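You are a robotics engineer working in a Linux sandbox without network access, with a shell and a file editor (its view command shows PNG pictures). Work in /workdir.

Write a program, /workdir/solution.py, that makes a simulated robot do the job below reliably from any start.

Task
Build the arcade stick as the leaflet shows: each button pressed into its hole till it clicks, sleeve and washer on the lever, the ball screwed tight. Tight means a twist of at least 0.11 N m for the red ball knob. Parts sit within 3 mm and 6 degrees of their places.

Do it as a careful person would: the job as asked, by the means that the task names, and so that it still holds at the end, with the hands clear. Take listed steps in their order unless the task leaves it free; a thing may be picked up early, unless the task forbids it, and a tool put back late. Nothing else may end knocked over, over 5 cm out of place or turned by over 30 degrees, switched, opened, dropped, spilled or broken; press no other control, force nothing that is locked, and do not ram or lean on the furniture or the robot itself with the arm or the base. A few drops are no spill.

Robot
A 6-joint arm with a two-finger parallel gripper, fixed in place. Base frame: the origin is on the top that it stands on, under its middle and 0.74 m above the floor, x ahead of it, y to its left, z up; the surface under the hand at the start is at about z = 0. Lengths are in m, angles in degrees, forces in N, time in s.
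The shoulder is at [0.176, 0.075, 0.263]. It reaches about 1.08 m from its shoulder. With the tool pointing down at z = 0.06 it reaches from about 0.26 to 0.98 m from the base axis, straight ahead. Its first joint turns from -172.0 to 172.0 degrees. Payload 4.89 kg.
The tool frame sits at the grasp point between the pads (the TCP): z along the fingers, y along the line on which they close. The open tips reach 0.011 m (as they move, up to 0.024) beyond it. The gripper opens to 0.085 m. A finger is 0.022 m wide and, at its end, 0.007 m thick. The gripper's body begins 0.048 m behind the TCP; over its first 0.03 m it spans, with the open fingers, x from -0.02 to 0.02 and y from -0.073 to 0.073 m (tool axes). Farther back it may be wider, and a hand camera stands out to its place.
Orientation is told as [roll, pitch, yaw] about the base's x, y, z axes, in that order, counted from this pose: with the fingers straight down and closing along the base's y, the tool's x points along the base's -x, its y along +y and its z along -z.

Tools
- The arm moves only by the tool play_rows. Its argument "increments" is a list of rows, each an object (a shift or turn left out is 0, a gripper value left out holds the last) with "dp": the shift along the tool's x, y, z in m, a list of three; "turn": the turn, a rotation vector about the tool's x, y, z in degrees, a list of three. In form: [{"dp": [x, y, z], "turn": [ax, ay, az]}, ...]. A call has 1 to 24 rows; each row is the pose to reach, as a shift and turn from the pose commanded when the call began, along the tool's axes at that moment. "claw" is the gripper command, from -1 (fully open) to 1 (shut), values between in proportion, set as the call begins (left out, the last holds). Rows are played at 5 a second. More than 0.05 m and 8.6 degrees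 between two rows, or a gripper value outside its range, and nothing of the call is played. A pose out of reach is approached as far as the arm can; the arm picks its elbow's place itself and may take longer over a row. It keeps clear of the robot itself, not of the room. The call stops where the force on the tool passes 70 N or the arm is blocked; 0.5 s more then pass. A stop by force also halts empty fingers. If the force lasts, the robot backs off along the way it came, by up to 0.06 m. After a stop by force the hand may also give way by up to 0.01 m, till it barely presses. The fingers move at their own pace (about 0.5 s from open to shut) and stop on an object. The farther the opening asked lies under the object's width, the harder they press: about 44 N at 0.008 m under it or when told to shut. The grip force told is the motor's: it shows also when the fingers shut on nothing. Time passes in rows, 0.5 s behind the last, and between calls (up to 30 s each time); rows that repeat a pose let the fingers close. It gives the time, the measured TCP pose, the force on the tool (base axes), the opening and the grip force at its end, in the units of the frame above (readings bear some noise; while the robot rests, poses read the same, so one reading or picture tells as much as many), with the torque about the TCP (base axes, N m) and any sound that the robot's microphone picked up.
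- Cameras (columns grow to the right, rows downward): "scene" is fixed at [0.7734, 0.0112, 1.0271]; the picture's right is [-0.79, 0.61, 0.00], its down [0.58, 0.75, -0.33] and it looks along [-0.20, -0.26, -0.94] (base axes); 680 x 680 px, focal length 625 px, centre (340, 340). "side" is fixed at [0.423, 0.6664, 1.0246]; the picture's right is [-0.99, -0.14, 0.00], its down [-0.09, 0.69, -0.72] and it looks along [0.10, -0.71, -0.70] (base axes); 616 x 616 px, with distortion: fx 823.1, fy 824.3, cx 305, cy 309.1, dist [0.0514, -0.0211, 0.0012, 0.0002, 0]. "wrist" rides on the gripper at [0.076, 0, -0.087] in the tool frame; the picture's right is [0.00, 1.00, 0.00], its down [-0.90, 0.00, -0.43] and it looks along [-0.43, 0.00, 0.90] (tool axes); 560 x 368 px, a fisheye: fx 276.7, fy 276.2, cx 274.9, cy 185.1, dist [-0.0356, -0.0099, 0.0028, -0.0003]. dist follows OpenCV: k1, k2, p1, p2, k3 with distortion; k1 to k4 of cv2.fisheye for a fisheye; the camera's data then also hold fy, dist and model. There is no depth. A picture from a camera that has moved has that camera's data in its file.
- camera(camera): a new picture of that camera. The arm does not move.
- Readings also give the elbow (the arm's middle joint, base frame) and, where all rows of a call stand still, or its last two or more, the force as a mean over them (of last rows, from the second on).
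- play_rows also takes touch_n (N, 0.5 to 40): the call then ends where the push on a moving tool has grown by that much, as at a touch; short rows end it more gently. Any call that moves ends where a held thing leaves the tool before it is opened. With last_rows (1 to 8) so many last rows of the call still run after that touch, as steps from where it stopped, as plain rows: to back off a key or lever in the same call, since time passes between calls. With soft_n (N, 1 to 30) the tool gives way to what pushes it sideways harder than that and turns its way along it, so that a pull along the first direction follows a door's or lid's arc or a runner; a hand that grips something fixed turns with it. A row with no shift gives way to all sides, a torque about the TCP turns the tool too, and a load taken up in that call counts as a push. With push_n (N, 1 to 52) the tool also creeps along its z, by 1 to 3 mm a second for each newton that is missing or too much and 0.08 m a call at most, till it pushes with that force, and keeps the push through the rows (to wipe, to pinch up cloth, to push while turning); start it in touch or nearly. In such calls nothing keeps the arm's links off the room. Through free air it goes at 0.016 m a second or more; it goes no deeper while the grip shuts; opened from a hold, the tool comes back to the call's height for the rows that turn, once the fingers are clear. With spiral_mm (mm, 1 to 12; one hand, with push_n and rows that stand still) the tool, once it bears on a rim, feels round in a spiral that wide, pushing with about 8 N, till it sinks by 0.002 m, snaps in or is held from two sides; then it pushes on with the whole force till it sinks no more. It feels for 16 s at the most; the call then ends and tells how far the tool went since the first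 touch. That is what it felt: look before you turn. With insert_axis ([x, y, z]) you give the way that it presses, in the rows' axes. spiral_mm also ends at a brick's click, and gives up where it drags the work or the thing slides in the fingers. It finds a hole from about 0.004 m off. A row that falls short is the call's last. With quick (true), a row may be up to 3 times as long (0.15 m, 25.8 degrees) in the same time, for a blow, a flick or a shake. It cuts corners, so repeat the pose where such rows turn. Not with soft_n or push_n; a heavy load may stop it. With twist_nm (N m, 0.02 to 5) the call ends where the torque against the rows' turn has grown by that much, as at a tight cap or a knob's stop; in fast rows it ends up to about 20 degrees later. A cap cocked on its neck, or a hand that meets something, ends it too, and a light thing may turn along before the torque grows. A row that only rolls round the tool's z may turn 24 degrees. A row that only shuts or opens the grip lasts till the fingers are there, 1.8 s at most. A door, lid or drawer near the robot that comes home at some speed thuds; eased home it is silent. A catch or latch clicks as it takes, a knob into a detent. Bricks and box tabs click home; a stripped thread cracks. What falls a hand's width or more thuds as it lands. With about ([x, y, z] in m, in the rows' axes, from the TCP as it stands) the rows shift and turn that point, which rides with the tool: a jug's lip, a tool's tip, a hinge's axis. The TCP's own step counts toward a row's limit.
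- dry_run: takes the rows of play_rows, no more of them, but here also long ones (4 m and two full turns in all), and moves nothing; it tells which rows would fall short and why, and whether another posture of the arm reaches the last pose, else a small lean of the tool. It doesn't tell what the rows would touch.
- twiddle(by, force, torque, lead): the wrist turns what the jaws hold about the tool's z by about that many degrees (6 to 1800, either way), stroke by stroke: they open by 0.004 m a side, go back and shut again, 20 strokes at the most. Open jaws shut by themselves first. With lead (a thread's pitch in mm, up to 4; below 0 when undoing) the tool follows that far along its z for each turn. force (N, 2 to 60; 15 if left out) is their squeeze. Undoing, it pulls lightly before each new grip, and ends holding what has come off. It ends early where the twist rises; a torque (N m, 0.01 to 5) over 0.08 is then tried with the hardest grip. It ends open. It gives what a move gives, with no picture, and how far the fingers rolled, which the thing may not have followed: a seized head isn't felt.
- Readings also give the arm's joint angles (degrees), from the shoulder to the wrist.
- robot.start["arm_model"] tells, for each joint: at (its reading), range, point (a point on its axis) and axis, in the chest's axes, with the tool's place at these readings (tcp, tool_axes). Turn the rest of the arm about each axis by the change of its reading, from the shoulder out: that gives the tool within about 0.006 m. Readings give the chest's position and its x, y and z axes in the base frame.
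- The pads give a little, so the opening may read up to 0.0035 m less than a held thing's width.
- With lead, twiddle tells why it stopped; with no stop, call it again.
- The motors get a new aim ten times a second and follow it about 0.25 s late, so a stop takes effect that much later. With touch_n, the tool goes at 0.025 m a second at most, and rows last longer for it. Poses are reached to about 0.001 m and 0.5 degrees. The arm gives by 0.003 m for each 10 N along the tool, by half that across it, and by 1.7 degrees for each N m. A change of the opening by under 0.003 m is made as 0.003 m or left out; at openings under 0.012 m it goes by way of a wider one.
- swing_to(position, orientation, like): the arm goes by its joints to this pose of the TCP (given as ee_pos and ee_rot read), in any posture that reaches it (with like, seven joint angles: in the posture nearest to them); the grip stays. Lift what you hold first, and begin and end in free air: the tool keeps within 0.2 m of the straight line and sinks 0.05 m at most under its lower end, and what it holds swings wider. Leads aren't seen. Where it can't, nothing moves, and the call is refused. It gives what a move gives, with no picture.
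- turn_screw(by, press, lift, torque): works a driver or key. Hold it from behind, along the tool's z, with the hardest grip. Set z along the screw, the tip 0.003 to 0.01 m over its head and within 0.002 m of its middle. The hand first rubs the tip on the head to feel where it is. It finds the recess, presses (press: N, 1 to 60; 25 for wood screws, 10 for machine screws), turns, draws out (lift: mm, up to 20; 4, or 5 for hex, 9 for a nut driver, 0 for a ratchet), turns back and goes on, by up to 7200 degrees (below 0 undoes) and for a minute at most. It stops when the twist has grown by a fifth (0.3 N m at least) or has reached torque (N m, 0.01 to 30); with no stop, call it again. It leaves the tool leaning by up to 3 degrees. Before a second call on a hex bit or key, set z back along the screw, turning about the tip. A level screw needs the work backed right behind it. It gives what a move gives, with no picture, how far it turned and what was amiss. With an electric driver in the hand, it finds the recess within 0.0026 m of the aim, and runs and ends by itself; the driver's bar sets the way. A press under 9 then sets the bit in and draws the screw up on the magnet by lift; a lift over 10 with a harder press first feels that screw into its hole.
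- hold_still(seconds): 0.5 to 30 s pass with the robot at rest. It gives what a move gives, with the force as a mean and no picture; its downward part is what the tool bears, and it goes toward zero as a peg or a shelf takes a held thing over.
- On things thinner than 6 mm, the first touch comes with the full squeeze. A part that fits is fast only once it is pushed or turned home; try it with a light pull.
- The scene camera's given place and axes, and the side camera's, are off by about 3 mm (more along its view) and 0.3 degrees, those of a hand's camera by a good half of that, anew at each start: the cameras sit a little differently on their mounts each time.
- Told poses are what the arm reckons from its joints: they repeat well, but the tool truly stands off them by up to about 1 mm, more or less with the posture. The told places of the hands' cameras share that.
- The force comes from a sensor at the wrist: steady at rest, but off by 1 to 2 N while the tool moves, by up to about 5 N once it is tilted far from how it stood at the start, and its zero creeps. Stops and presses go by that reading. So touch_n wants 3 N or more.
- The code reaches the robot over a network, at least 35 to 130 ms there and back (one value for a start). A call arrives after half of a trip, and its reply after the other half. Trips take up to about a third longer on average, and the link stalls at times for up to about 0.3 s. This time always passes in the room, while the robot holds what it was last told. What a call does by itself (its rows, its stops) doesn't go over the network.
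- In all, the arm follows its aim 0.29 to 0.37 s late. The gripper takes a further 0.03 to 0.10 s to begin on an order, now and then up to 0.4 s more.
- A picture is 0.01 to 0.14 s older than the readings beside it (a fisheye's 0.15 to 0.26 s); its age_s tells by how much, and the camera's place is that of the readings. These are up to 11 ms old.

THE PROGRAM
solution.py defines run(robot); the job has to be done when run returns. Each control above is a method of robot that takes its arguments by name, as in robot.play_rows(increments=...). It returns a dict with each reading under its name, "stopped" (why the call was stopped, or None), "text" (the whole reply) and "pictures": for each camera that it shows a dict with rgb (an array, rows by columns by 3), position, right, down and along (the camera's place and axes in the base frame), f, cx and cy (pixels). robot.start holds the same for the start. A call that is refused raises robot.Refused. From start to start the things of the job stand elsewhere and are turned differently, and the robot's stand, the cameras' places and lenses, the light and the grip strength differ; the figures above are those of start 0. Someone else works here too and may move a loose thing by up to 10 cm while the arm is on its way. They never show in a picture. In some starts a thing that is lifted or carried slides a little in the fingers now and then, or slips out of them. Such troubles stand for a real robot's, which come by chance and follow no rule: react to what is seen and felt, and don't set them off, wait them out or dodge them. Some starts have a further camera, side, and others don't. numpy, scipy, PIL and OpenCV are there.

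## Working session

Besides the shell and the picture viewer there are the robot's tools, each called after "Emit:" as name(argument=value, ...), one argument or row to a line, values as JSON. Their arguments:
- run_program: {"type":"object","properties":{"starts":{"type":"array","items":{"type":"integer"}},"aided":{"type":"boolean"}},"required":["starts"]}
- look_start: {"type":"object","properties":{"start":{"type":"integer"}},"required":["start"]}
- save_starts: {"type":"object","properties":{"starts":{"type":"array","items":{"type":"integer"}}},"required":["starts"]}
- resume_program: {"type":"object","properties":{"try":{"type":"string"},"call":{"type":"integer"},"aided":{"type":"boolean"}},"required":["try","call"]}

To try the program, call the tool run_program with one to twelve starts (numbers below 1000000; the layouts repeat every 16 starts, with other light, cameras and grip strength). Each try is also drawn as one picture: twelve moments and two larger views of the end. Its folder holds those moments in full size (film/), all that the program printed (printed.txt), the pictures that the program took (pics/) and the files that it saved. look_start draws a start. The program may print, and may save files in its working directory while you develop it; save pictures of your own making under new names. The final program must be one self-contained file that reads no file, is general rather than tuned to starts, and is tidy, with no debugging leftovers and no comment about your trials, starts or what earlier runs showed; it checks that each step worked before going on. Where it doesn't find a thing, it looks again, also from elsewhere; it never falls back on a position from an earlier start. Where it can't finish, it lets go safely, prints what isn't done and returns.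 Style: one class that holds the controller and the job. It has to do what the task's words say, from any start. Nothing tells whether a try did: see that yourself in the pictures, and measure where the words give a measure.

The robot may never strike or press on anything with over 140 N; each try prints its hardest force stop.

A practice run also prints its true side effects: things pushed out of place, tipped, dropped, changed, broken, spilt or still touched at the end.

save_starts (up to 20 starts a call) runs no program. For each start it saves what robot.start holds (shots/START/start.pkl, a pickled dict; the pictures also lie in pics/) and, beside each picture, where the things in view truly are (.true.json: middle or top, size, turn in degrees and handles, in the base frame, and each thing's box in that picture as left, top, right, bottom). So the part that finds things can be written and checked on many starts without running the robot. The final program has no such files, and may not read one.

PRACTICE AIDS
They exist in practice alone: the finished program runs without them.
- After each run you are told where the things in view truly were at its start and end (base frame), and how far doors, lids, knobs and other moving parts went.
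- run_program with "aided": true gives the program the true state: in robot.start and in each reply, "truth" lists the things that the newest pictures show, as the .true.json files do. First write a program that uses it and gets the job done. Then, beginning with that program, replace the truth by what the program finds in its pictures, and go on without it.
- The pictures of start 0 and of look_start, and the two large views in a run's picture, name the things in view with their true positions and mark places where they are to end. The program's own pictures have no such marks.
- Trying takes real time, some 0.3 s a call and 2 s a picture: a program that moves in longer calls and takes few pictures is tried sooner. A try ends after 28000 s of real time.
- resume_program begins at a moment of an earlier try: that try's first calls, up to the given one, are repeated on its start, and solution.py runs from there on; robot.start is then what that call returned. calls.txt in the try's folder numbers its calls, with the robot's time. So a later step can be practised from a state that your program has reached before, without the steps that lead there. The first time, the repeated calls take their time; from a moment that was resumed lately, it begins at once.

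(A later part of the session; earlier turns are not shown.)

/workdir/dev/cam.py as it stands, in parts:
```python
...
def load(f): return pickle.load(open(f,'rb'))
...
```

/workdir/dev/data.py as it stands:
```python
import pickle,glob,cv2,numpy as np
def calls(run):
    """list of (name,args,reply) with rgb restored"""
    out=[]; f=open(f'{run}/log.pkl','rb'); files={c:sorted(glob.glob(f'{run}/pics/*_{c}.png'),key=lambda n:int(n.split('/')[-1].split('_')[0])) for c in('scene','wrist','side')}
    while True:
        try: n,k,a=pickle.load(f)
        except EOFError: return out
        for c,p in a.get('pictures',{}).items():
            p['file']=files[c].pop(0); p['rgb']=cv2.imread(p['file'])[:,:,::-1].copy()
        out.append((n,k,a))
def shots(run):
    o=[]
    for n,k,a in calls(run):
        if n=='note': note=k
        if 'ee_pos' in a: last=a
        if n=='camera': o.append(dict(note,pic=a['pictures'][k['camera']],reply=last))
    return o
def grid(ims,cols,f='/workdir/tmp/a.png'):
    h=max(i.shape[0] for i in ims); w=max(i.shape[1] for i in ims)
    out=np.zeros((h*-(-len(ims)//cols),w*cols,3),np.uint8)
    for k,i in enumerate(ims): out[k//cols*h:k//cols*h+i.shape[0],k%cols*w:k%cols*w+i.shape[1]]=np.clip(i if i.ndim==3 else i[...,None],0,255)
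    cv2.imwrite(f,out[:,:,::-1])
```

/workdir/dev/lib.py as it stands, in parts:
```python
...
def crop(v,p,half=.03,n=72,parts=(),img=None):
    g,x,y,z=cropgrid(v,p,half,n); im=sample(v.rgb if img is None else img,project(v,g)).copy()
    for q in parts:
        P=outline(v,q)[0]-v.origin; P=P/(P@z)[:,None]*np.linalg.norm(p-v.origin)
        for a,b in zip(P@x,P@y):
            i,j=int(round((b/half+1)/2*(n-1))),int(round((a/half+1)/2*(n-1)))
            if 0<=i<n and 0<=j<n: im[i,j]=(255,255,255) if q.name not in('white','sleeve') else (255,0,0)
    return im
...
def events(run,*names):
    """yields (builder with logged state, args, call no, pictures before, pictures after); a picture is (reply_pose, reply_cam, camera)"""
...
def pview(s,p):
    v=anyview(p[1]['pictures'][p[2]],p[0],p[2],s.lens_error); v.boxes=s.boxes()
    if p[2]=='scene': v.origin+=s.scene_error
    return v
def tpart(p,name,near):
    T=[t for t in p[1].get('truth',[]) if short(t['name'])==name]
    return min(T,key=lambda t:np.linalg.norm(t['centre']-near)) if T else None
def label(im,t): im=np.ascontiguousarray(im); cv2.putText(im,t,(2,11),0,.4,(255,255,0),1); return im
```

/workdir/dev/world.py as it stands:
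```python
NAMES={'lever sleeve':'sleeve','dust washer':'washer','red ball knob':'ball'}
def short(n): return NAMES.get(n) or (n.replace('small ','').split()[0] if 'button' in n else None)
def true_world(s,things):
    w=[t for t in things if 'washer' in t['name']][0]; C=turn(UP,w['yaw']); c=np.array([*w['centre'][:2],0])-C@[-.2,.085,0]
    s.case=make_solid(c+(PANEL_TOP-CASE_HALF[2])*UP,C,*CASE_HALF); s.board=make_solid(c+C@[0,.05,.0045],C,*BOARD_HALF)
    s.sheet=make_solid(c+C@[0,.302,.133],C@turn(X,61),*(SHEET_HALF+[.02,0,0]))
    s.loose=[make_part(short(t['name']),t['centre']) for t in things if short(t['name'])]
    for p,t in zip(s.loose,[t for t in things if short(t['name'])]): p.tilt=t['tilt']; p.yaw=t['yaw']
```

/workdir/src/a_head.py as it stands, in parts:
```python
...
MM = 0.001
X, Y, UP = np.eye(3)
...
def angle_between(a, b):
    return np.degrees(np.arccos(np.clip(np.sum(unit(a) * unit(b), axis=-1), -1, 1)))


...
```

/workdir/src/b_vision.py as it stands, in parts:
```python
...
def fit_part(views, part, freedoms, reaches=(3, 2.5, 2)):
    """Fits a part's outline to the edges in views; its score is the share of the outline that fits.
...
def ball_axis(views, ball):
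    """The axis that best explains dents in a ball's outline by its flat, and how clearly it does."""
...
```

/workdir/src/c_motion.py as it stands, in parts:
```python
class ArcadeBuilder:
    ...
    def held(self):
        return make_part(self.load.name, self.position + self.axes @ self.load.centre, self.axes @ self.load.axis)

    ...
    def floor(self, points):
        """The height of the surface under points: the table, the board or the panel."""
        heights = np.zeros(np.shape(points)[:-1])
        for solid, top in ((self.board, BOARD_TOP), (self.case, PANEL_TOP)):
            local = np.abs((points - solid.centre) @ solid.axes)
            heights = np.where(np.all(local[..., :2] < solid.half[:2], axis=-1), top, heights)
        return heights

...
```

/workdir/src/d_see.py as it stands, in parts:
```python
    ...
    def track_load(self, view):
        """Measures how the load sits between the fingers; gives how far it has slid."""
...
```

```bash
cd /workdir/dev; cat > t21.py <<'E'
from lib import *
import glob
# true in-hand pose at each track_load vs. belief before/after
for run in sys.argv[1:]:
    print('==',run)
    for s,a,n,B,A in events(run,'track_load'):
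        p=B[-1]; t=tpart(p,s.load.name,s.held().centre)
        before=s.load.centre.copy(); ax0=angle_between(s.held().axis,UP)
        try: r=s.track_load(pview(s,p))
        except RuntimeError as e: print(n,s.load.name,e); continue
        if t is None: continue
        tc=(np.array(t['centre'])-s.position)@s.axes
        if r>1.3e-3 or np.linalg.norm(tc-s.load.centre)>2.2e-3 or abs(t['tilt']-angle_between(s.held().axis,UP))>4:
            print(n,s.load.name,'before',(before*1e3).round(1),round(ax0),'after',(s.load.centre*1e3).round(1),round(angle_between(s.held().axis,UP)),'true',(tc*1e3).round(1),t['tilt'])
E
python3 t21.py 012_start{2,3,7,8,9,13,15} 011_start{0,1,5}
```

```text
== 012_start2
63 orange before [-0.5  0.2 24.4] 0 after [-1.1  0.3 25.6] 1 true [-0.5  0.4 24.5] 0
102 red before [ 5.  -0.  23.4] 0 after [ 3.4 -0.2 23.4] 1 true [ 4.2 -0.2 22.2] 1
151 blue before [-0.5 -0.1 24.8] 0 after [-2.1  0.1 26.8] 3 true [-0.5 -0.4 24.4] 0
153 blue before [-2.1  0.1 26.8] 0 after [-2.2  0.1 26.8] 0 true [-0.4  0.2 24.4] 3
238 green before [-0.5  0.1 24. ] 0 after [-1.7  0.  25.3] 1 true [-0.8 -0.4 23.7] 0
343 green before [-0.4  0.1 25.3] 0 after [-0.5  0.3 26.7] 0 true [-0.3  0.2 25.6] 1
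377 red before [-0.1  0.1 24.5] 0 after [-3.   0.2 26. ] 11 true [-0.  -0.2 24.1] 0
379 red before [-3.   0.2 26. ] 0 after [-3.   0.3 26. ] 0 true [-0.7  0.4 24.7] 11
427 blue before [-8.   0.1 15.4] 83 after [-8.9  0.2 16.5] 86 true [-8.3  0.3 15.6] 85
444 blue before [-0.1  0.1 25.4] 84 after [-1.8  0.1 26.6] 80 true [-1.1 -0.9 26.3] 83
447 blue before [-1.8  0.1 26.6] 0 after [-4.6  0.2 31.7] 1 true [-1.  -0.2 26.3] 3
638 ball before [-0.1  0.4 12. ] 0 after [-0.5  0.3 13.8] 12 true [-0.1 -0.1 12. ] 2
== 012_start3
126 blue before [-0.4 -0.1 24.9] 0 after [-0.9  0.1 26.3] 3 true [-1.2 -0.4 24.5] 0
160 yellow before [ 0.4 -0.  24.6] 0 after [-2.5  0.  26.2] 11 true [ 0.7 -0.8 24.3] 0
162 yellow before [-2.5  0.  26.2] 0 after [-2.4  0.1 26.2] 0 true [ 1.1 -0.2 24.6] 11
212 green before [-0.1  0.  24.5] 0 after [-0.7  0.2 25.7] 2 true [ 0.6 -0.  24.9] 0
242 yellow before [ 0.6 -0.  23.9] 0 after [-0.8  0.1 24.9] 0 true [-0.4  0.  24.3] 0
297 green before [-4.3 -0.  22.6] 0 after [-3.7  0.1 21.9] 7 true [-4.6  0.2 21.8] 1
313 green before [ 0.5  0.1 23.8] 0 after [-0.2  0.2 25.1] 2 true [ 0.3  0.7 24.1] 0
406 blue before [-0.4  0.  24.1] 0 after [-3.2  0.1 26.4] 13 true [ 0.4  0.2 24.3] 0
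408 blue before [-3.2  0.1 26.4] 0 after [-3.1  0.1 26.4] 0 true [ 0.1  0.6 23.6] 12
== 012_start7
84 orange before [ 3.   0.  24.7] 0 after [ 1.7  0.2 25.3] 1 true [ 2.8  0.2 24.8] 1
130 red before [-0.2  0.1 24.2] 0 after [-3.3  0.2 26.7] 11 true [-0.4 -0.1 24.5] 0
132 red before [-3.3  0.2 26.7] 0 after [-3.2  0.3 26.7] 0 true [ 0.1 -0.1 24.1] 10
152 red before [ 0.4  0.1 23.8] 0 after [-2.6  0.1 26.8] 10 true [ 1.2  0.  23.7] 0
154 red before [-2.6  0.1 26.8] 0 after [-2.6  0.1 26.8] 0 true [ 1.3 -0.4 24.1] 10
185 blue before [-0.2  0.2 24.3] 0 after [-1.5  0.2 25.2] 2 true [-0.1 -0.1 23.5] 0
214 yellow before [ 0.3  0.  24.1] 0 after [-0.2 -0.  25.3] 1 true [ 1.2 -0.3 24.2] 0
274 yellow before [ 0.5 -0.  24.6] 0 after [-1.8 -0.1 26.2] 8 true [ 1.  -0.1 24.6] 0
276 yellow before [-1.8 -0.1 26.2] 0 after [ 0.2  0.  25.4] 9 true [ 0.5 -0.  24.3] 8
309 green before [-0.2  0.2 24.9] 0 after [-0.6  0.4 26. ] 3 true [ 1.  -0.6 24.5] 2
368 blue before [ 7.6  0.  15.3] 83 after [ 4.1  0.  22.7] 80 true [ 7.9 -0.2 14.9] 84
370 blue before [ 4.1  0.  22.7] 83 after [ 4.1  0.1 23.8] 95 true [ 8.2 -0.  15. ] 87
390 blue before [-0.6  0.2 24.9] 0 after [-3.5  0.3 27.7] 2 true [-1.3 -0.  25.1] 1
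449 sleeve before [ 1.3 -0.  21.8] 90 after [ 1.4 -0.  21.8] 90 true [-0.1 -0.1 23.5] 94
466 sleeve before [-1.1  0.  23.4] 91 after [-1.2  0.  23.1] 95 true [-1.7 -0.5 23.4] 90
468 sleeve before [-1.2  0.  23.1] 90 after [-1.2  0.  23.1] 90 true [-1.8 -0.5 24.5] 95
486 sleeve before [-1.1 -0.1 22.5] 89 after [ 0.1 -0.1 21.4] 100 true [-1.3  0.  22.9] 90
488 sleeve before [ 0.1 -0.1 21.4] 90 after [ 0.  -0.1 21.4] 90 true [-1.4  0.4 21.8] 81
== 012_start8
65 orange before [ 7.6  0.  17.5] 82 after [ 5.8  0.2 20.5] 89 true [ 7.8 -0.3 18.5] 84
67 orange before [ 5.8  0.2 20.5] 83 after [ 6.6  0.3 20. ] 83 true [ 7.6 -0.4 18.2] 75
85 orange before [-0.4  0.1 25. ] 82 after [-1.2  0.1 25. ] 76 true [-1.  -0.4 25.2] 83
88 orange before [-1.2  0.1 25. ] 0 after [-2.7 -0.  26. ] 2 true [-1.1 -0.4 25.1] 7
140 red before [ 0.1 -0.  23.5] 0 after [-2.2 -0.  24.5] 8 true [-0.2  0.5 23.8] 0
142 red before [-2.2 -0.  24.5] 0 after [-2.2 -0.1 24.5] 0 true [-0.  -0.6 23.5] 7
169 blue before [ 0.1 -0.  24.6] 0 after [-1.7 -0.  27.1] 3 true [ 0.9  0.  25.2] 0
171 blue before [-1.7 -0.  27.1] 0 after [-1.1 -0.  27.3] 2 true [ 1.   0.3 24.9] 2
198 yellow before [-0.2 -0.  24.1] 0 after [-2.5  0.  25.5] 10 true [ 0.  -0.2 24.4] 0
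200 yellow before [-2.5  0.  25.5] 0 after [-2.5  0.1 25.5] 0 true [-0.2 -0.3 24.4] 10
219 yellow before [ 0.3  0.2 24.5] 0 after [ 0.   0.2 25.9] 0 true [ 1.1  0.3 24.3] 0
249 green before [-0.1 -0.1 24.6] 0 after [-1.4 -0.1 26.1] 1 true [ 0.1 -0.3 24.6] 0
251 green before [-1.4 -0.1 26.1] 0 after [-0.9  0.  26.2] 1 true [ 0.5 -0.1 24.5] 1
315 green before [-0.4  0.1 25. ] 0 after [-2.  -0.1 26.9] 1 true [ 0.7 -0.2 24.8] 0
317 green before [-2.  -0.1 26.9] 0 after [-1.8 -0.1 27. ] 2 true [ 0.1 -0.2 25. ] 1
400 blue before [-0.5 -0.1 24.1] 0 after [-3.  -0.  25.9] 8 true [-0.6  0.2 24.5] 0
402 blue before [-3.  -0.  25.9] 0 after [-3.   0.1 25.9] 0 true [ 0.3 -0.1 23.8] 8
458 washer before [-0.3  0.1 17.6] 0 after [-1.6  0.2 18.9] 0 true [ 0.5 -0.2 17.4] 0
468 washer before [-1.5  0.2 18.9] 0 after [-1.4  0.1 18.9] 0 true [ 0.4 -0.2 17.1] 0
495 ball before [ 3.4  0.  14. ] 54 after [ 1.8 -0.1 15.6] 54 true [ 3.6 -0.9 14.7] 62
497 ball before [ 1.8 -0.1 15.6] 0 after [ 2.6  0.  15.6] 0 true [ 2.7  0.1 13.9] 11
520 ball before [-3.5 -0.  14.5] 42 after [-4.1  0.  14.3] 30 true [-4.   0.5 14.6] 58
522 ball before [-4.1  0.  14.3] 0 after [-4.1  0.1 14.3] 0 true [-4.1  0.  13.8] 29
552 ball before [ 0.1 -0.  12.5] 0 after [ 0.1 -0.  12.5] 0 true [ 0.1 -1.  12.5] 59
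554 ball before [ 0.1 -0.  12.5] 0 after [ 0.2 -0.  12.5] 0 true [-0.1 -0.3 13.2] 58
563 ball before [ 0.2 -0.  12.5] 0 after [ 0.  -0.1 12.5] 0 true [-0.1 -0.7 12.9] 58
568 ball before [ 0.  -0.1 12.5] 0 after [-0.  -0.1 12.5] 0 true [-0.2 -0.9 13. ] 59
573 ball before [-0.  -0.1 12.5] 0 after [-0.1 -0.1 12.5] 0 true [-0.1 -0.9 13.1] 59
581 ball before [-0.1 -0.1 12.5] 0 after [-0.1 -0.1 12.5] 0 true [ 0.6 -1.1 12.1] 59
586 ball before [-0.1 -0.1 12.5] 1 after [-0.1 -0.1 12.5] 1 true [ 0.2 -0.9 13.2] 59
593 ball before [-0.1 -0.1 12.5] 0 after [-0.  -0.1 12.5] 0 true [ 0.6 -0.4 12.5] 59
626 ball before [-7.8 -0.1 16.2] 72 after [-8.7 -0.  19.1] 72 true [-7.5  0.  16.8] 59
628 ball before [-8.7 -0.  19.1] 45 after [-10.3   0.1  20.3] 34 true [-7.9  0.8 16.2] 34
681 ball before [ 0.2  0.  12. ] 0 after [-0.9  0.1 14.9] 1 true [ 0.1  0.1 12.8] 1
== 012_start9
31 white before [-0.  0. 25.] 0 after [-2.9  0.1 28. ] 7 true [-0.8 -0.5 24.4] 0
33 white before [-2.9  0.1 28. ] 0 after [-3.   0.2 28. ] 0 true [-0.5 -0.1 25.2] 6
81 orange before [ 0.6  0.1 25.4] 0 after [-0.6  0.3 26.5] 1 true [ 1.2 -0.6 25. ] 0
202 green before [-0.2 -0.1 24.7] 0 after [-3.3  0.  27.2] 11 true [ 0.7 -0.5 24.1] 0
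204 green before [-3.3  0.  27.2] 0 after [-3.3  0.1 27.2] 0 true [ 0.7  0.2 24.4] 11
275 yellow before [-0.   0.1 24.2] 0 after [-0.8  0.2 26.9] 1 true [-0.4 -0.  26.2] 0
304 green before [-2.2 -0.  25.2] 0 after [-6.   0.1 27.5] 11 true [-3.3 -0.3 25.1] 0
306 green before [-6.   0.1 27.5] 0 after [-3.1  0.2 26.5] 10 true [-4.  -0.1 25.2] 11
326 green before [ 0.8 -0.2 24.3] 0 after [-1.5  0.  26.1] 2 true [ 1.4 -0.6 24.2] 0
328 green before [-1.5  0.  26.1] 0 after [-1.8  0.1 25.7] 16 true [ 1.7 -0.5 23.9] 2
330 green before [-1.8  0.1 25.7] 0 after [-3.7  0.3 29.1] 5 true [ 1.3 -1.3 23.7] 18
359 red before [-0.8  0.1 25.5] 0 after [-6.8  0.2 28.1] 1 true [-6.7  0.7 27.7] 1
389 blue before [ 0.2 -0.1 24.5] 0 after [-0.8  0.1 25.7] 0 true [-0.3 -0.4 24.4] 0
447 washer before [-0.   0.3 17.2] 0 after [-1.7  0.5 17.8] 3 true [-0.4 -0.6 15.4] 1
453 washer before [-1.7  0.5 17.8] 0 after [-0.4  0.5 16.6] 2 true [ 0.5 -0.4 14.9] 3
485 ball before [-6.8 -0.  16.1] 162 after [-6.8  0.1 16.1] 162 true [-7.   0.5 15.7] 0
488 ball before [-6.8  0.1 16.1] 85 after [-8.1  0.2 16.2] 86 true [-6.2  0.6 16. ] 82
518 ball before [-3.2  0.  14.6] 30 after [-3.2  0.1 14.6] 30 true [-4.3  0.2 14.5] 40
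== 012_start13
64 orange before [ 0.2 -0.1 24.7] 0 after [-0.9  0.1 26.6] 2 true [ 0.2  0.3 24.9] 0
66 orange before [-0.9  0.1 26.6] 0 after [-0.8  0.1 26.6] 0 true [ 0.4  0.3 24.3] 2
97 red before [ 0.4  0.  24.5] 0 after [-1.   0.1 25.6] 9 true [ 0.8 -0.2 24.8] 0
99 red before [-1.   0.1 25.6] 0 after [-1.   0.1 25.6] 0 true [ 0.4 -0.5 24.7] 9
128 blue before [ 0.3  0.  24.1] 0 after [-0.7  0.  25.4] 1 true [-0.   0.2 23.9] 0
161 yellow before [-4.4 -0.1 22.9] 81 after [-5.5 -0.  22.6] 92 true [-4.8  0.1 23.3] 83
164 yellow before [-5.5 -0.  22.6] 0 after [-5.3  0.  23.9] 12 true [-4.8  0.7 23.8] 9
181 yellow before [ 0.9 -0.  24.7] 0 after [-0.4  0.  26. ] 2 true [-0.   0.3 24.6] 0
239 yellow before [ 0.1 -0.  24.3] 0 after [-0.7  0.1 26.1] 2 true [-0.2 -0.1 24.5] 0
265 green before [-8.1 -0.1 18. ] 83 after [-9.5 -0.  19.4] 82 true [-8.9 -0.1 18.2] 83
287 green before [ 6.8  0.1 20.7] 0 after [ 3.7 -0.1 25.5] 2 true [ 6.4  0.3 20.4] 1
305 green before [-0.1 -0.  24.4] 0 after [-1.3 -0.  26.4] 0 true [-0.2 -0.1 24. ] 0
307 green before [-1.3 -0.  26.4] 0 after [-1.3  0.1 26.4] 0 true [-0.6  0.5 24. ] 0
342 red before [-3.6  0.1 24.8] 0 after [-2.6  0.1 23.8] 1 true [-3.  -0.  24.3] 1
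== 012_start15
82 orange before [-3.8 -0.1 22.6] 80 after [-7.   0.  30.6] 71 true [-3.2 -0.6 23.5] 80
85 orange before [-7.   0.  30.6] 0 after [-5.5 -0.1 27.7] 14 true [-3.   0.3 23.5] 9
126 orange before [ 0.4  0.1 24.6] 0 after [ 1.2  0.1 26.1] 2 true [ 0.7  1.  25.7] 0
154 red before [ 0.1 -0.1 24.5] 0 after [-0.3  0.1 25.5] 0 true [ 1.8 -0.6 24. ] 0
254 green before [-0.3  0.1 24.6] 0 after [-3.   0.1 27. ] 8 true [-0.9  0.7 24.9] 0
256 green before [-3.   0.1 27. ] 0 after [-3.   0.2 27. ] 0 true [-0.8  0.5 24.9] 7
289 yellow before [ 4.8  0.1 22.2] 0 after [ 3.5  0.2 23.6] 1 true [ 4.  -0.2 23. ] 3
406 blue before [ 0.7 -0.1 24.3] 0 after [-0.7  0.1 26.1] 2 true [ 1.7  0.2 24.1] 0
408 blue before [-0.7  0.1 26.1] 0 after [ 0.7 -0.  24.9] 4 true [ 1.3  0.1 23.9] 2
== 011_start0
63 orange before [ 0.1 -0.  24.7] 0 after [-0.5  0.  26.3] 1 true [ 1.2  0.4 25.1] 0
126 blue before [ 0.  0. 24.] 0 after [-1.6 -0.1 26. ] 8 true [ 0.7 -0.3 24.2] 0
158 yellow before [ 0.3 -0.1 24.2] 0 after [-2.6 -0.1 26.6] 11 true [ 0.1  0.1 24.4] 0
215 yellow before [ 0.   0.1 24.1] 0 after [-2.4  0.1 26.8] 11 true [ 0.1  0.5 24.4] 0
280 red before [-0.3  0.  24.9] 0 after [-3.6 -0.1 28. ] 10 true [-0.3  0.1 24.4] 0
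== 011_start1
129 blue before [ 0.1  0.  24.5] 0 after [-1.4 -0.1 25.6] 4 true [ 0.   0.2 24.6] 0
261 green before [ 0.2  0.1 24.4] 0 after [-2.2  0.1 26.9] 3 true [-0.8  0.2 24.4] 0
263 green before [-0.3  0.2 25. ] 0 after [-1.5  0.1 25.7] 2 true [-1.  -0.2 24.8] 3
297 red before [ 0.1 -0.  24.2] 0 after [-0.5  0.1 25.6] 2 true [-0.4  0.5 24.3] 0
== 011_start5
98 red before [ 0.4  0.1 24. ] 0 after [-2.7  0.  26.4] 10 true [-0.5 -0.3 24.3] 0
177 yellow before [-0.3  0.7 24.3] 0 after [-2.4  0.6 26.5] 11 true [ 0.3  0.4 24.1] 0
273 green before [-0.   0.  24.6] 0 after [-3.  -0.  27.1] 12 true [ 0.8  0.1 24.7] 0
311 red before [-0.3 -0.9 24. ] 0 after [-3.3 -0.7 26.8] 9 true [-0.5  0.1 24.2] 0
341 blue before [ 0.6  0.1 24.4] 0 after [-1.5  0.2 26.4] 6 true [ 0.9  0.4 24.1] 0
376 sleeve before [-5.5 -0.4 33.1] 0 after [-8.2 -0.4 33.2] 9 true [ 0.6 -0.4 22.8] 6
```

```bash
cd /workdir
cd dev; cat > t22.py <<'E'
from lib import *
ims=[]
for run,ns in [('012_start2',(377,151,63)),('012_start3',(160,406)),('012_start9',(31,202,359)),('012_start7',(368,)),('012_start15',(82,)),('012_start13',(287,161))]:
    for s,a,n,B,A in events(run,'track_load'):
        if n not in ns: continue
        v=pview(s,B[-1]); p0=s.held(); v.rgb=B[-1][1]['pictures']['wrist']['rgb'].astype(np.float32)
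        ims.append(label(crop(v,p0.centre,.028,330,[p0]),f'{run[4:]} {n}'))
grid(ims,4)
E
python3 t22.py
```

```text
(no output)
```

View /workdir/tmp/a.png

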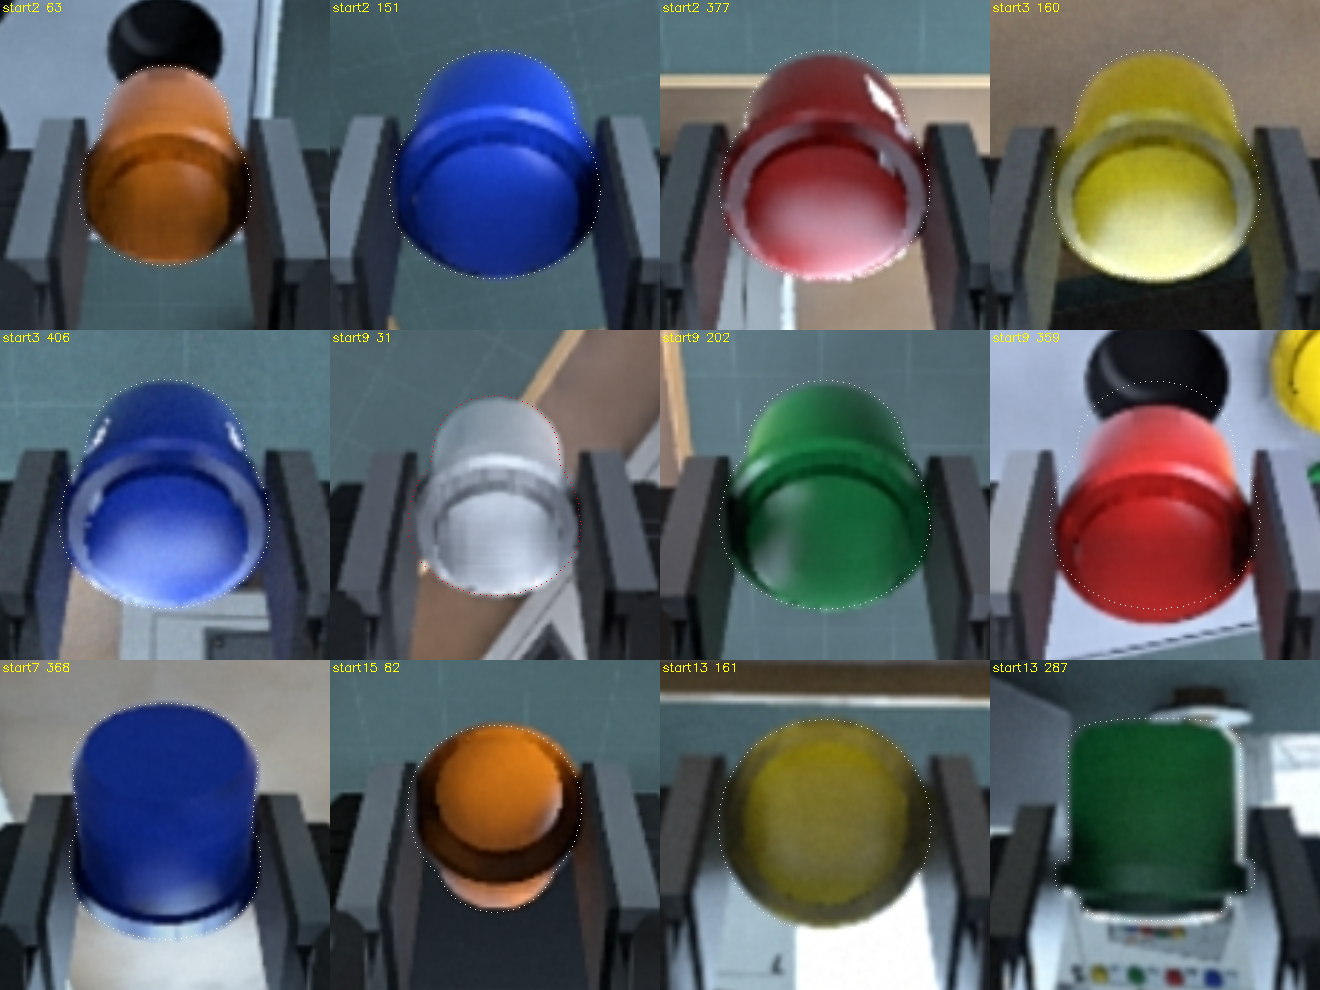

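```bash
cd /workdir/dev; cat > t23.py <<'E'
from lib import *
import pickle
def log(run):
    f=open(f'../runs/{run}/log.pkl','rb'); o=[]
    while True:
        try: c=pickle.load(f)
        except EOFError: return o
        if c[0]!='note': o.append(c)
if __name__=='__main__':
  C=log(sys.argv[1])
  for i in range(int(sys.argv[2]),min(len(C),int(sys.argv[3])+1)):
    n,k,a=C[i]
    if n=='camera': print(i,'cam',[(t['name'][-9:],t['centre'],t['tilt']) for t in a.get('truth',[]) if len(sys.argv)>4 and any(x in t['name'] for x in sys.argv[4].split(','))])
    else: print(i,n[:4],len(k.get('increments',[])),{x:(round(y,2) if isinstance(y,float) else y) for x,y in k.items() if x!='increments'},(np.array(a['ee_pos'])*1e3).round(1),a['ee_rot'],a['wrist_force'],a['moment'][2],a['finger_gap'],a.get('heard',''),(a['stopped'] or '')[:70])
E
python3 t23.py 012_start2 598 636 ball,washer,sleeve; python3 t23.py 012_start2 669 686 ball,washer,sleeve;  python3 t23.py 012_start2 747 751 ball,washer,sleeve; python3 t23.py 012_start8 661 690 ball,washer;python3 t23.py 012_start8 743 747 ball,washer; grep -h "insert(.*ball" ../runs/012*/trace.txt ../runs/011*/printed.txt
```

```text
598 cam [('er sleeve', [0.689, -0.201, 0.076], 0), ('st washer', [0.688, -0.201, 0.065], 0), ('ball knob', [0.364, -0.319, 0.066], 0)]
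599 play 15 {} [ 689.2 -200.   154.1] [-0.1, 0.2, 165.2] [-0.6, -0.9, -0.6] -0.03 0.0348  
600 cam [('er sleeve', [0.689, -0.201, 0.076], 0), ('st washer', [0.688, -0.201, 0.065], 0), ('ball knob', [0.689, -0.2, 0.142], 0)]
601 play 4 {} [ 688.9 -200.9  128.8] [-0.1, 0.2, 165.1] [-0.3, -0.6, -0.6] 0.0 0.0348  
602 play 6 {'touch_n': 4} [ 689.2 -200.5  122.4] [-0.1, 0.3, 165.1] [1.3, -1.3, -2.5] 0.01 0.0348  stopped in row 6: the force on the tool changed by as much as was aske
603 play 2 {} [ 688.7 -201.6  137.1] [-0.1, 0.2, 165.1] [-0.3, -1.1, -0.8] -0.03 0.0348  
604 play 2 {} [ 688.1 -200.6  154.2] [0.1, -0.2, 165.6] [-0.7, -0.8, -0.8] -0.01 0.0348  
605 cam [('er sleeve', [0.689, -0.201, 0.076], 0), ('st washer', [0.688, -0.2, 0.065], 0), ('ball knob', [0.688, -0.2, 0.142], 1)]
606 play 4 {} [ 688.3 -200.8  129.2] [0.1, -0.2, 165.6] [-0.6, -0.7, 0.0] 0.0 0.0348  
607 play 1 {} [ 689.  -199.9  129.6] [-0.1, 0.2, 165.6] [-0.8, -1.4, 0.2] -0.01 0.0348  
608 play 1 {} [ 688.9 -200.1  129.3] [-0.1, 0.2, 165.1] [0.0, -1.4, -0.1] 0.0 0.0348  
609 play 6 {'touch_n': 4} [ 689.  -200.   122.5] [-0.2, 0.3, 165.1] [0.0, -0.9, 0.6] 0.0 0.0348  stopped in row 6: the force on the tool changed by as much as was aske
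610 play 2 {} [ 688.9 -200.9  136.4] [0.1, 0.1, 165.1] [-0.2, -0.8, -0.2] -0.02 0.0348  
611 play 2 {} [ 688.6 -200.5  154.2] [0.1, 0.0, 165.6] [-0.2, -1.1, -0.3] -0.02 0.0348  
612 cam [('er sleeve', [0.688, -0.2, 0.076], 0), ('st washer', [0.688, -0.2, 0.065], 0), ('ball knob', [0.688, -0.2, 0.142], 1)]
613 play 4 {} [ 688.7 -199.7  129.7] [0.1, 0.0, 165.6] [-0.3, -0.3, 0.6] -0.01 0.0348  
614 play 6 {'touch_n': 4} [ 689.  -199.5  122.5] [0.1, 0.0, 165.6] [0.5, -1.2, -1.9] 0.02 0.0348  stopped in row 6: the force on the tool changed by as much as was aske
615 play 2 {} [ 688.1 -199.6  136.9] [0.2, 0.0, 165.6] [-0.4, -1.2, -1.2] 0.01 0.0348  
616 play 2 {} [ 687.9 -200.   154.5] [0.1, 0.0, 165.6] [-0.6, -1.0, -0.5] -0.02 0.0348  
617 cam [('er sleeve', [0.688, -0.199, 0.076], 0), ('st washer', [0.687, -0.199, 0.065], 0), ('ball knob', [0.687, -0.2, 0.142], 3)]
618 play 4 {} [ 687.9 -199.5  129.4] [-0.1, 0.4, 165.6] [-0.7, -0.7, 0.0] 0.01 0.0348  
619 play 1 {} [ 688.1 -199.5  129.6] [0.1, 0.0, 165.6] [0.2, -0.8, -0.4] 0.02 0.0348  
620 play 1 {} [ 689.  -199.3  129.2] [0.1, 0.0, 165.6] [-0.1, -0.7, -0.3] 0.0 0.0348  
621 play 1 {} [ 688.1 -199.5  128.9] [-0.4, 0.1, 165.6] [-0.5, -1.3, 0.2] -0.02 0.0348  
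622 play 1 {} [ 688.  -199.4  129.6] [0.1, 0.3, 165.6] [0.2, -1.2, 0.0] 0.01 0.0348  
623 play 6 {'touch_n': 4} [ 688.4 -199.   122.5] [0.1, 0.4, 165.6] [0.6, -1.2, -1.5] 0.0 0.0348  stopped in row 6: the force on the tool changed by as much as was aske
624 play 2 {} [ 689.  -199.4  137.2] [0.1, 0.3, 165.6] [0.1, -1.2, -0.4] -0.02 0.0348  
625 play 2 {} [ 688.5 -199.4  154.5] [0.0, -0.1, 165.6] [0.0, -0.9, -0.7] -0.02 0.0348  
626 cam [('er sleeve', [0.688, -0.199, 0.076], 0), ('st washer', [0.687, -0.199, 0.065], 0), ('ball knob', [0.688, -0.199, 0.142], 0)]
627 play 4 {} [ 688.4 -198.9  129.3] [0.0, -0.1, 165.6] [-0.1, -1.1, 0.2] 0.0 0.0348  
628 play 6 {'touch_n': 4} [ 688.7 -199.   122.5] [0.0, -0.1, 165.6] [0.5, -1.0, -2.1] 0.01 0.0348  stopped in row 6: the force on the tool changed by as much as was aske
629 play 2 {} [ 688.1 -198.7  136.8] [0.0, -0.1, 165.6] [0.2, -0.3, -0.4] -0.02 0.0348  
630 play 2 {} [ 687.7 -198.4  154. ] [0.0, -0.1, 165.6] [0.1, -0.9, -0.4] -0.03 0.0348  
631 cam [('er sleeve', [0.687, -0.199, 0.076], 0), ('st washer', [0.686, -0.199, 0.065], 0), ('ball knob', [0.687, -0.198, 0.142], 3)]
632 play 4 {} [ 688.  -198.7  129.4] [0.0, -0.1, 165.6] [-0.4, -0.9, 0.1] 0.0 0.0348  
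633 play 6 {'touch_n': 4} [ 688.4 -198.4  122.5] [0.0, -0.1, 165.6] [0.3, -1.0, -1.5] 0.01 0.0345  stopped in row 6: the force on the tool changed by as much as was aske
634 play 2 {} [ 687.4 -198.8  136.6] [0.0, 0.0, 166.0] [-0.4, -0.3, -0.4] -0.02 0.0345  
635 hold 0 {'seconds': 0.5} [ 687.2 -198.8  136.7] [0.0, 0.0, 166.0] [-0.5, -0.4, -0.3] -0.02 0.0345  
636 play 6 {} [ 687.1 -198.8  176.6] [0.0, 0.0, 166.0] [-0.1, -1.6, 0.0] -0.02 0.0345  
669 cam [('er sleeve', [0.687, -0.198, 0.076], 0), ('st washer', [0.686, -0.199, 0.065], 0), ('ball knob', [0.41, -0.362, 0.066], 0)]
670 play 14 {} [ 688.4 -197.5  153.4] [0.1, -0.2, -179.2] [-0.2, -1.7, -0.2] -0.01 0.0345  
671 cam [('er sleeve', [0.687, -0.198, 0.076], 0), ('st washer', [0.686, -0.199, 0.065], 0), ('ball knob', [0.687, -0.198, 0.142], 0)]
672 play 4 {} [ 688.8 -198.7  128.9] [0.1, -0.2, -179.2] [0.1, -0.6, 0.5] -0.02 0.0345  
673 play 1 {} [ 688.8 -198.6  128.8] [-0.4, -0.3, -179.6] [0.0, -0.9, 0.3] -0.01 0.0345  
674 play 1 {} [ 687.4 -198.7  129.4] [-0.3, -0.3, -179.1] [-0.5, -1.1, -0.2] -0.02 0.0345  
675 play 1 {} [ 688.2 -197.8  129.4] [0.0, 0.1, -179.4] [-0.5, -0.9, 0.5] -0.01 0.0345  
676 play 1 {} [ 688.5 -198.8  129.2] [0.0, 0.1, -179.4] [0.0, -0.9, 0.2] -0.01 0.0345  
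677 play 6 {'touch_n': 4} [ 688.7 -198.4  122. ] [0.0, 0.1, -179.4] [0.7, -1.6, -1.4] 0.0 0.0345  stopped in row 6: the force on the tool changed by as much as was aske
678 play 2 {} [ 688.8 -198.5  122. ] [0.0, -0.3, 173.0] [-0.5, -1.0, -2.9] -0.01 0.0345  
679 play 1 {'claw': -0.08} [ 689.1 -198.6  122.5] [0.0, -0.2, 173.0] [0.3, -1.2, 0.3] 0.0 0.046  
680 play 15 {} [ 689.2 -198.7  122.2] [0.3, -0.2, 132.4] [-0.6, -0.7, 0.4] -0.01 0.046  
681 play 1 {} [ 687.6 -198.9  121.6] [-0.2, 0.1, 132.4] [-0.2, -0.3, 0.3] -0.01 0.046  
682 play 1 {} [ 687.7 -198.8  121.8] [-0.1, 0.1, 132.4] [-0.1, -0.4, 0.3] -0.01 0.046  
683 play 1 {} [ 689.  -198.5  120.9] [0.3, -0.1, 132.4] [-0.6, -0.4, 0.0] -0.01 0.046  
684 play 1 {} [ 687.7 -198.8  120.9] [-0.4, -0.3, 132.4] [-0.9, -1.2, -0.1] -0.02 0.046  
685 hold 0 {'seconds': 0.5} [ 687.8 -198.8  121. ] [-0.4, -0.3, 132.4] [-0.8, -1.0, 0.1] -0.02 0.046  
686 play 1 {'claw': 0.34} [ 687.9 -198.7  121.2] [-0.4, -0.3, 132.4] [-0.1, -0.1, 0.4] -0.02 0.0341  
747 play 4 {'claw': -0.41} [ 688.1 -201.6  190.1] [0.4, -13.9, -90.2] [-0.8, -1.0, -0.9] 0.03 0.0601  
748 cam [('er sleeve', [0.687, -0.199, 0.076], 0), ('st washer', [0.686, -0.199, 0.065], 0), ('ball knob', [0.688, -0.198, 0.104], 0)]
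749 play 19 {'claw': -0.41} [ 693.  -200.9  189.6] [3.8, -13.2, 29.5] [-1.0, -1.5, 0.2] -0.01 0.0601  
750 cam [('er sleeve', [0.687, -0.199, 0.076], 0), ('st washer', [0.686, -0.199, 0.065], 0), ('ball knob', [0.688, -0.198, 0.104], 0)]
751 cam [('er sleeve', [0.687, -0.199, 0.076], 0), ('st washer', [0.686, -0.199, 0.065], 0), ('ball knob', [0.688, -0.198, 0.104], 0)]
661 cam [('st washer', [0.688, -0.201, 0.065], 0), ('ball knob', [0.507, -0.377, 0.066], 0)]
662 play 12 {} [ 688.3 -199.6  155.1] [0.0, 0.1, -165.5] [-0.4, -0.7, -0.3] 0.01 0.0344  
663 cam [('st washer', [0.688, -0.201, 0.065], 0), ('ball knob', [0.688, -0.2, 0.143], 0)]
664 play 4 {} [ 687.6 -199.2  130. ] [0.0, 0.1, -165.5] [-0.2, -0.6, 0.0] 0.02 0.0344  
665 play 1 {} [ 688.3 -199.9  129.9] [0.3, -0.4, -165.5] [-0.2, -0.5, 0.0] 0.02 0.0344  
666 play 1 {} [ 689.  -200.2  128.6] [0.4, 0.4, -165.5] [-0.1, -0.4, 0.2] 0.01 0.0344  
667 play 1 {} [ 688.3 -199.5  129.6] [0.3, -0.3, -165.5] [-0.5, -0.2, -0.3] 0.02 0.0344  
668 play 1 {} [ 688.3 -199.5  129.6] [0.3, -0.3, -165.5] [-0.3, -0.1, -0.4] 0.01 0.0344  
669 play 6 {'touch_n': 4} [ 688.7 -199.5  123. ] [0.4, -0.3, -165.5] [0.1, 0.3, -0.6] 0.0 0.0344  stopped in row 6: the force on the tool changed by as much as was aske
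670 play 2 {} [ 688.8 -199.8  136.5] [0.5, -0.4, -165.5] [-0.4, -0.2, -0.8] 0.01 0.0344  
671 play 2 {} [ 688.5 -199.6  154.6] [0.2, 0.0, -165.5] [-0.2, -0.7, -1.1] -0.01 0.0344  
672 cam [('st washer', [0.688, -0.2, 0.065], 0), ('ball knob', [0.688, -0.2, 0.142], 1)]
673 play 4 {} [ 688.7 -199.8  129.2] [0.2, 0.0, -165.5] [-0.2, -0.7, 0.2] 0.01 0.0344  
674 play 1 {} [ 688.4 -198.4  129.1] [0.2, 0.0, -165.5] [0.0, -0.7, -0.3] 0.01 0.0344  
675 play 1 {} [ 688.6 -199.8  129.1] [0.2, 0.0, -165.0] [-0.5, -0.2, -0.3] 0.0 0.0344  
676 play 1 {} [ 687.9 -199.   130.1] [0.5, -0.4, -165.5] [-0.2, -1.0, -0.4] 0.01 0.0344  
677 play 1 {} [ 689.3 -199.1  128.8] [0.2, 0.0, -165.5] [-1.1, -0.8, -0.7] 0.01 0.0344  
678 play 6 {'touch_n': 4} [ 688.8 -199.1  122.9] [0.2, 0.0, -165.5] [-0.1, -0.6, 0.7] 0.01 0.0347  stopped in row 6: the force on the tool changed by as much as was aske
679 play 2 {} [ 689.1 -199.6  137. ] [0.2, 0.0, -165.5] [-0.6, -0.4, -0.7] 0.01 0.0347  
680 play 2 {} [ 687.9 -198.9  155.8] [0.2, 0.0, -165.0] [-0.4, -0.8, -0.9] -0.01 0.0347  
681 cam [('st washer', [0.687, -0.2, 0.065], 0), ('ball knob', [0.688, -0.199, 0.143], 1)]
682 play 3 {} [ 689.2 -198.8  132.9] [0.5, -0.4, -165.0] [-0.4, -0.7, -0.2] 0.02 0.0347  
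683 play 1 {} [ 690.3 -197.9  131.8] [0.1, -0.7, -165.0] [-0.1, -0.6, -0.3] 0.01 0.0347  
684 play 1 {} [ 688.7 -198.3  131.8] [0.1, -0.7, -165.0] [-0.3, -0.8, -0.1] 0.0 0.0347  
685 play 1 {} [ 689.2 -197.2  132.7] [0.5, -0.4, -165.0] [0.1, -0.6, -0.3] -0.01 0.0347  
686 play 1 {} [ 689.4 -198.8  131.4] [0.5, -0.4, -165.0] [-0.1, -0.6, -0.5] 0.0 0.0347  
687 play 6 {'touch_n': 4} [ 689.4 -198.9  123.2] [0.4, -0.5, -165.0] [-0.4, 0.0, 0.7] 0.02 0.0347  stopped in row 6: the force on the tool changed by as much as was aske
688 play 4 {} [ 689.5 -199.   123.1] [0.5, -0.7, 171.3] [-3.4, 1.4, 0.4] 0.05 0.0347  
689 play 1 {'claw': -0.08} [ 690.2 -199.5  123.1] [0.5, -0.7, 171.3] [-0.2, -0.5, 0.1] 0.02 0.0459  
690 play 15 {} [ 690.  -199.4  123.1] [0.8, -0.3, 133.1] [-0.4, -0.4, -0.2] -0.01 0.0459  
743 play 3 {'claw': -0.41} [ 685.5 -203.3  190.4] [3.8, -13.4, -60.7] [0.2, -1.2, -0.9] 0.01 0.0605  
744 cam [('st washer', [0.687, -0.199, 0.065], 0), ('ball knob', [0.689, -0.199, 0.104], 0)]
745 play 19 {'claw': -0.41} [ 686.6 -198.6  189.6] [0.0, -14.0, 180.0] [-0.2, -0.7, 0.2] -0.02 0.0605  
746 cam [('st washer', [0.687, -0.199, 0.065], 0), ('ball knob', [0.689, -0.199, 0.104], 0)]
747 cam [('st washer', [0.687, -0.199, 0.065], 0), ('ball knob', [0.689, -0.199, 0.104], 0)]
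  #477-483 insert([-0.088 -0.005  0.   ]) -> None ('<ball [ 688.6 -100.2  108.8] t0 s0.00>', array([ 1.1, -0.3, -0.1]))
  #502-507 insert([-0.088 -0.005  0.   ]) -> None ('<ball [ 688.2 -101.2  109.5] t0 s0.00>', array([ 0.4, -1.2, -2.4]))
  #669-677 insert([-0.088 -0.005  0.   ]) -> None ('<ball [ 688.4 -198.6  110.1] t0 s0.00>', array([ 0.7, -1.6, -1.4]))
  #519-527 insert([-0.088 -0.005  0.   ]) -> None ('<ball [ 638.5 -250.7  110.1] t0 s0.00>', array([ 0.7, -0.2, -1.4]))
  #661-687 insert([-0.088 -0.005  0.   ]) -> None ('<ball [ 688.4 -199.3  108.3] t0 s0.00>', array([-0.4,  0. ,  0.7]))
  #551-559 insert([-0.088 -0.005  0.   ]) -> None ('<ball [ 249.9 -362.3  110.3] t0 s0.00>', array([-0.6, -0.7, -2.4]))
  #411-419 insert([-0.088 -0.005  0.   ]) -> None ('<ball [ 688.9 -151.1  109.8] t0 s0.00>', array([ 1.4, -0.1,  0.7]))
```

```bash
cd /workdir
cd dev; cat > t24.py <<'E'
from lib import *
ims=[]
for run in sys.argv[1:]:
    ev=list(events(run,'find_flat','pick'))
    for (s,a,n,B,A),nx in zip(ev,ev[1:]):
        if s.event!='find_flat': continue
        P=[p for p in B[-2:]+A[:len(nx[3])-len(B)] if p[2]=='wrist']; V=[pview(s,p) for p in P]; b=a[0]
        f=fit_part(V,b,np.eye(6)[:3]*2*MM); t=tpart(P[0],'ball',b.centre); ax,c=ball_axis(V,f)
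        print(run,n,len(V),'h %.1f'%((f.centre[2]-s.floor(f.centre))*1e3),'tilt %.0f az %.0f clear %.1f'%(angle_between(ax,UP),np.degrees(np.arctan2(ax[1],ax[0])),c),t,[round(angle_between(v.origin-f.centre,UP)) for v in V])
        ims+=[label(crop(v,f.centre,.024,180,[]),f'{run[9:]} {n} t{t["tilt"]}') for v in V]+[np.zeros((1,1))]*(7-len(V))
grid(ims,7)
E
python3 t24.py 012_start8 012_start9
```

```text
012_start8 481 4 h 17.9 tilt 54 az 6 clear 13.4 {'name': 'red ball knob', 'centre': [0.19, -0.328, 0.017], 'size': [0.035, 0.035, 0.033], 'yaw': 118.0, 'tilt': 62, 'foot_top_z': [-0.011, 0.046]} [9, 45, 60, 61]
012_start8 506 4 h 17.5 tilt 42 az 30 clear 19.8 {'name': 'red ball knob', 'centre': [0.318, -0.373, 0.026], 'size': [0.035, 0.035, 0.033], 'yaw': 147.0, 'tilt': 58, 'foot_top_z': [-0.003, 0.056]} [5, 50, 45, 61]
012_start8 532 7 h 17.4 tilt 60 az 6 clear -1.0 {'name': 'red ball knob', 'centre': [0.354, -0.371, 0.026], 'size': [0.035, 0.035, 0.033], 'yaw': 130.0, 'tilt': 58, 'foot_top_z': [-0.003, 0.056]} [8, 47, 47, 59, 60, 45, 61]
012_start8 606 7 h 17.4 tilt 72 az 24 clear 7.0 {'name': 'red ball knob', 'centre': [0.511, -0.373, 0.026], 'size': [0.035, 0.035, 0.033], 'yaw': 144.0, 'tilt': 59, 'foot_top_z': [-0.003, 0.056]} [6, 47, 60, 47, 53, 47, 48]
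012_start8 638 7 h 16.4 tilt 30 az 90 clear 0.0 {'name': 'red ball knob', 'centre': [0.508, -0.377, 0.025], 'size': [0.035, 0.035, 0.033], 'yaw': 139.0, 'tilt': 0, 'foot_top_z': [0.009, 0.042]} [5, 47, 59, 45, 45, 46, 61]
012_start9 470 4 h 16.2 tilt 162 az -120 clear 11.6 {'name': 'red ball knob', 'centre': [0.331, -0.877, 0.016], 'size': [0.035, 0.035, 0.033], 'yaw': -1.0, 'tilt': 0, 'foot_top_z': [0.0, 0.033]} [11, 55, 53, 60]
012_start9 498 7 h 17.7 tilt 30 az -60 clear 15.0 {'name': 'red ball knob', 'centre': [0.231, -0.718, 0.026], 'size': [0.035, 0.035, 0.033], 'yaw': -75.0, 'tilt': 41, 'foot_top_z': [0.0, 0.053]} [6, 47, 46, 58, 59, 56, 59]
012_start9 530 7 h 16.6 tilt 168 az 24 clear -1.6 {'name': 'red ball knob', 'centre': [0.224, -0.714, 0.025], 'size': [0.035, 0.035, 0.033], 'yaw': -70.0, 'tilt': 0, 'foot_top_z': [0.009, 0.042]} [3, 45, 56, 58, 46, 56, 60]
```

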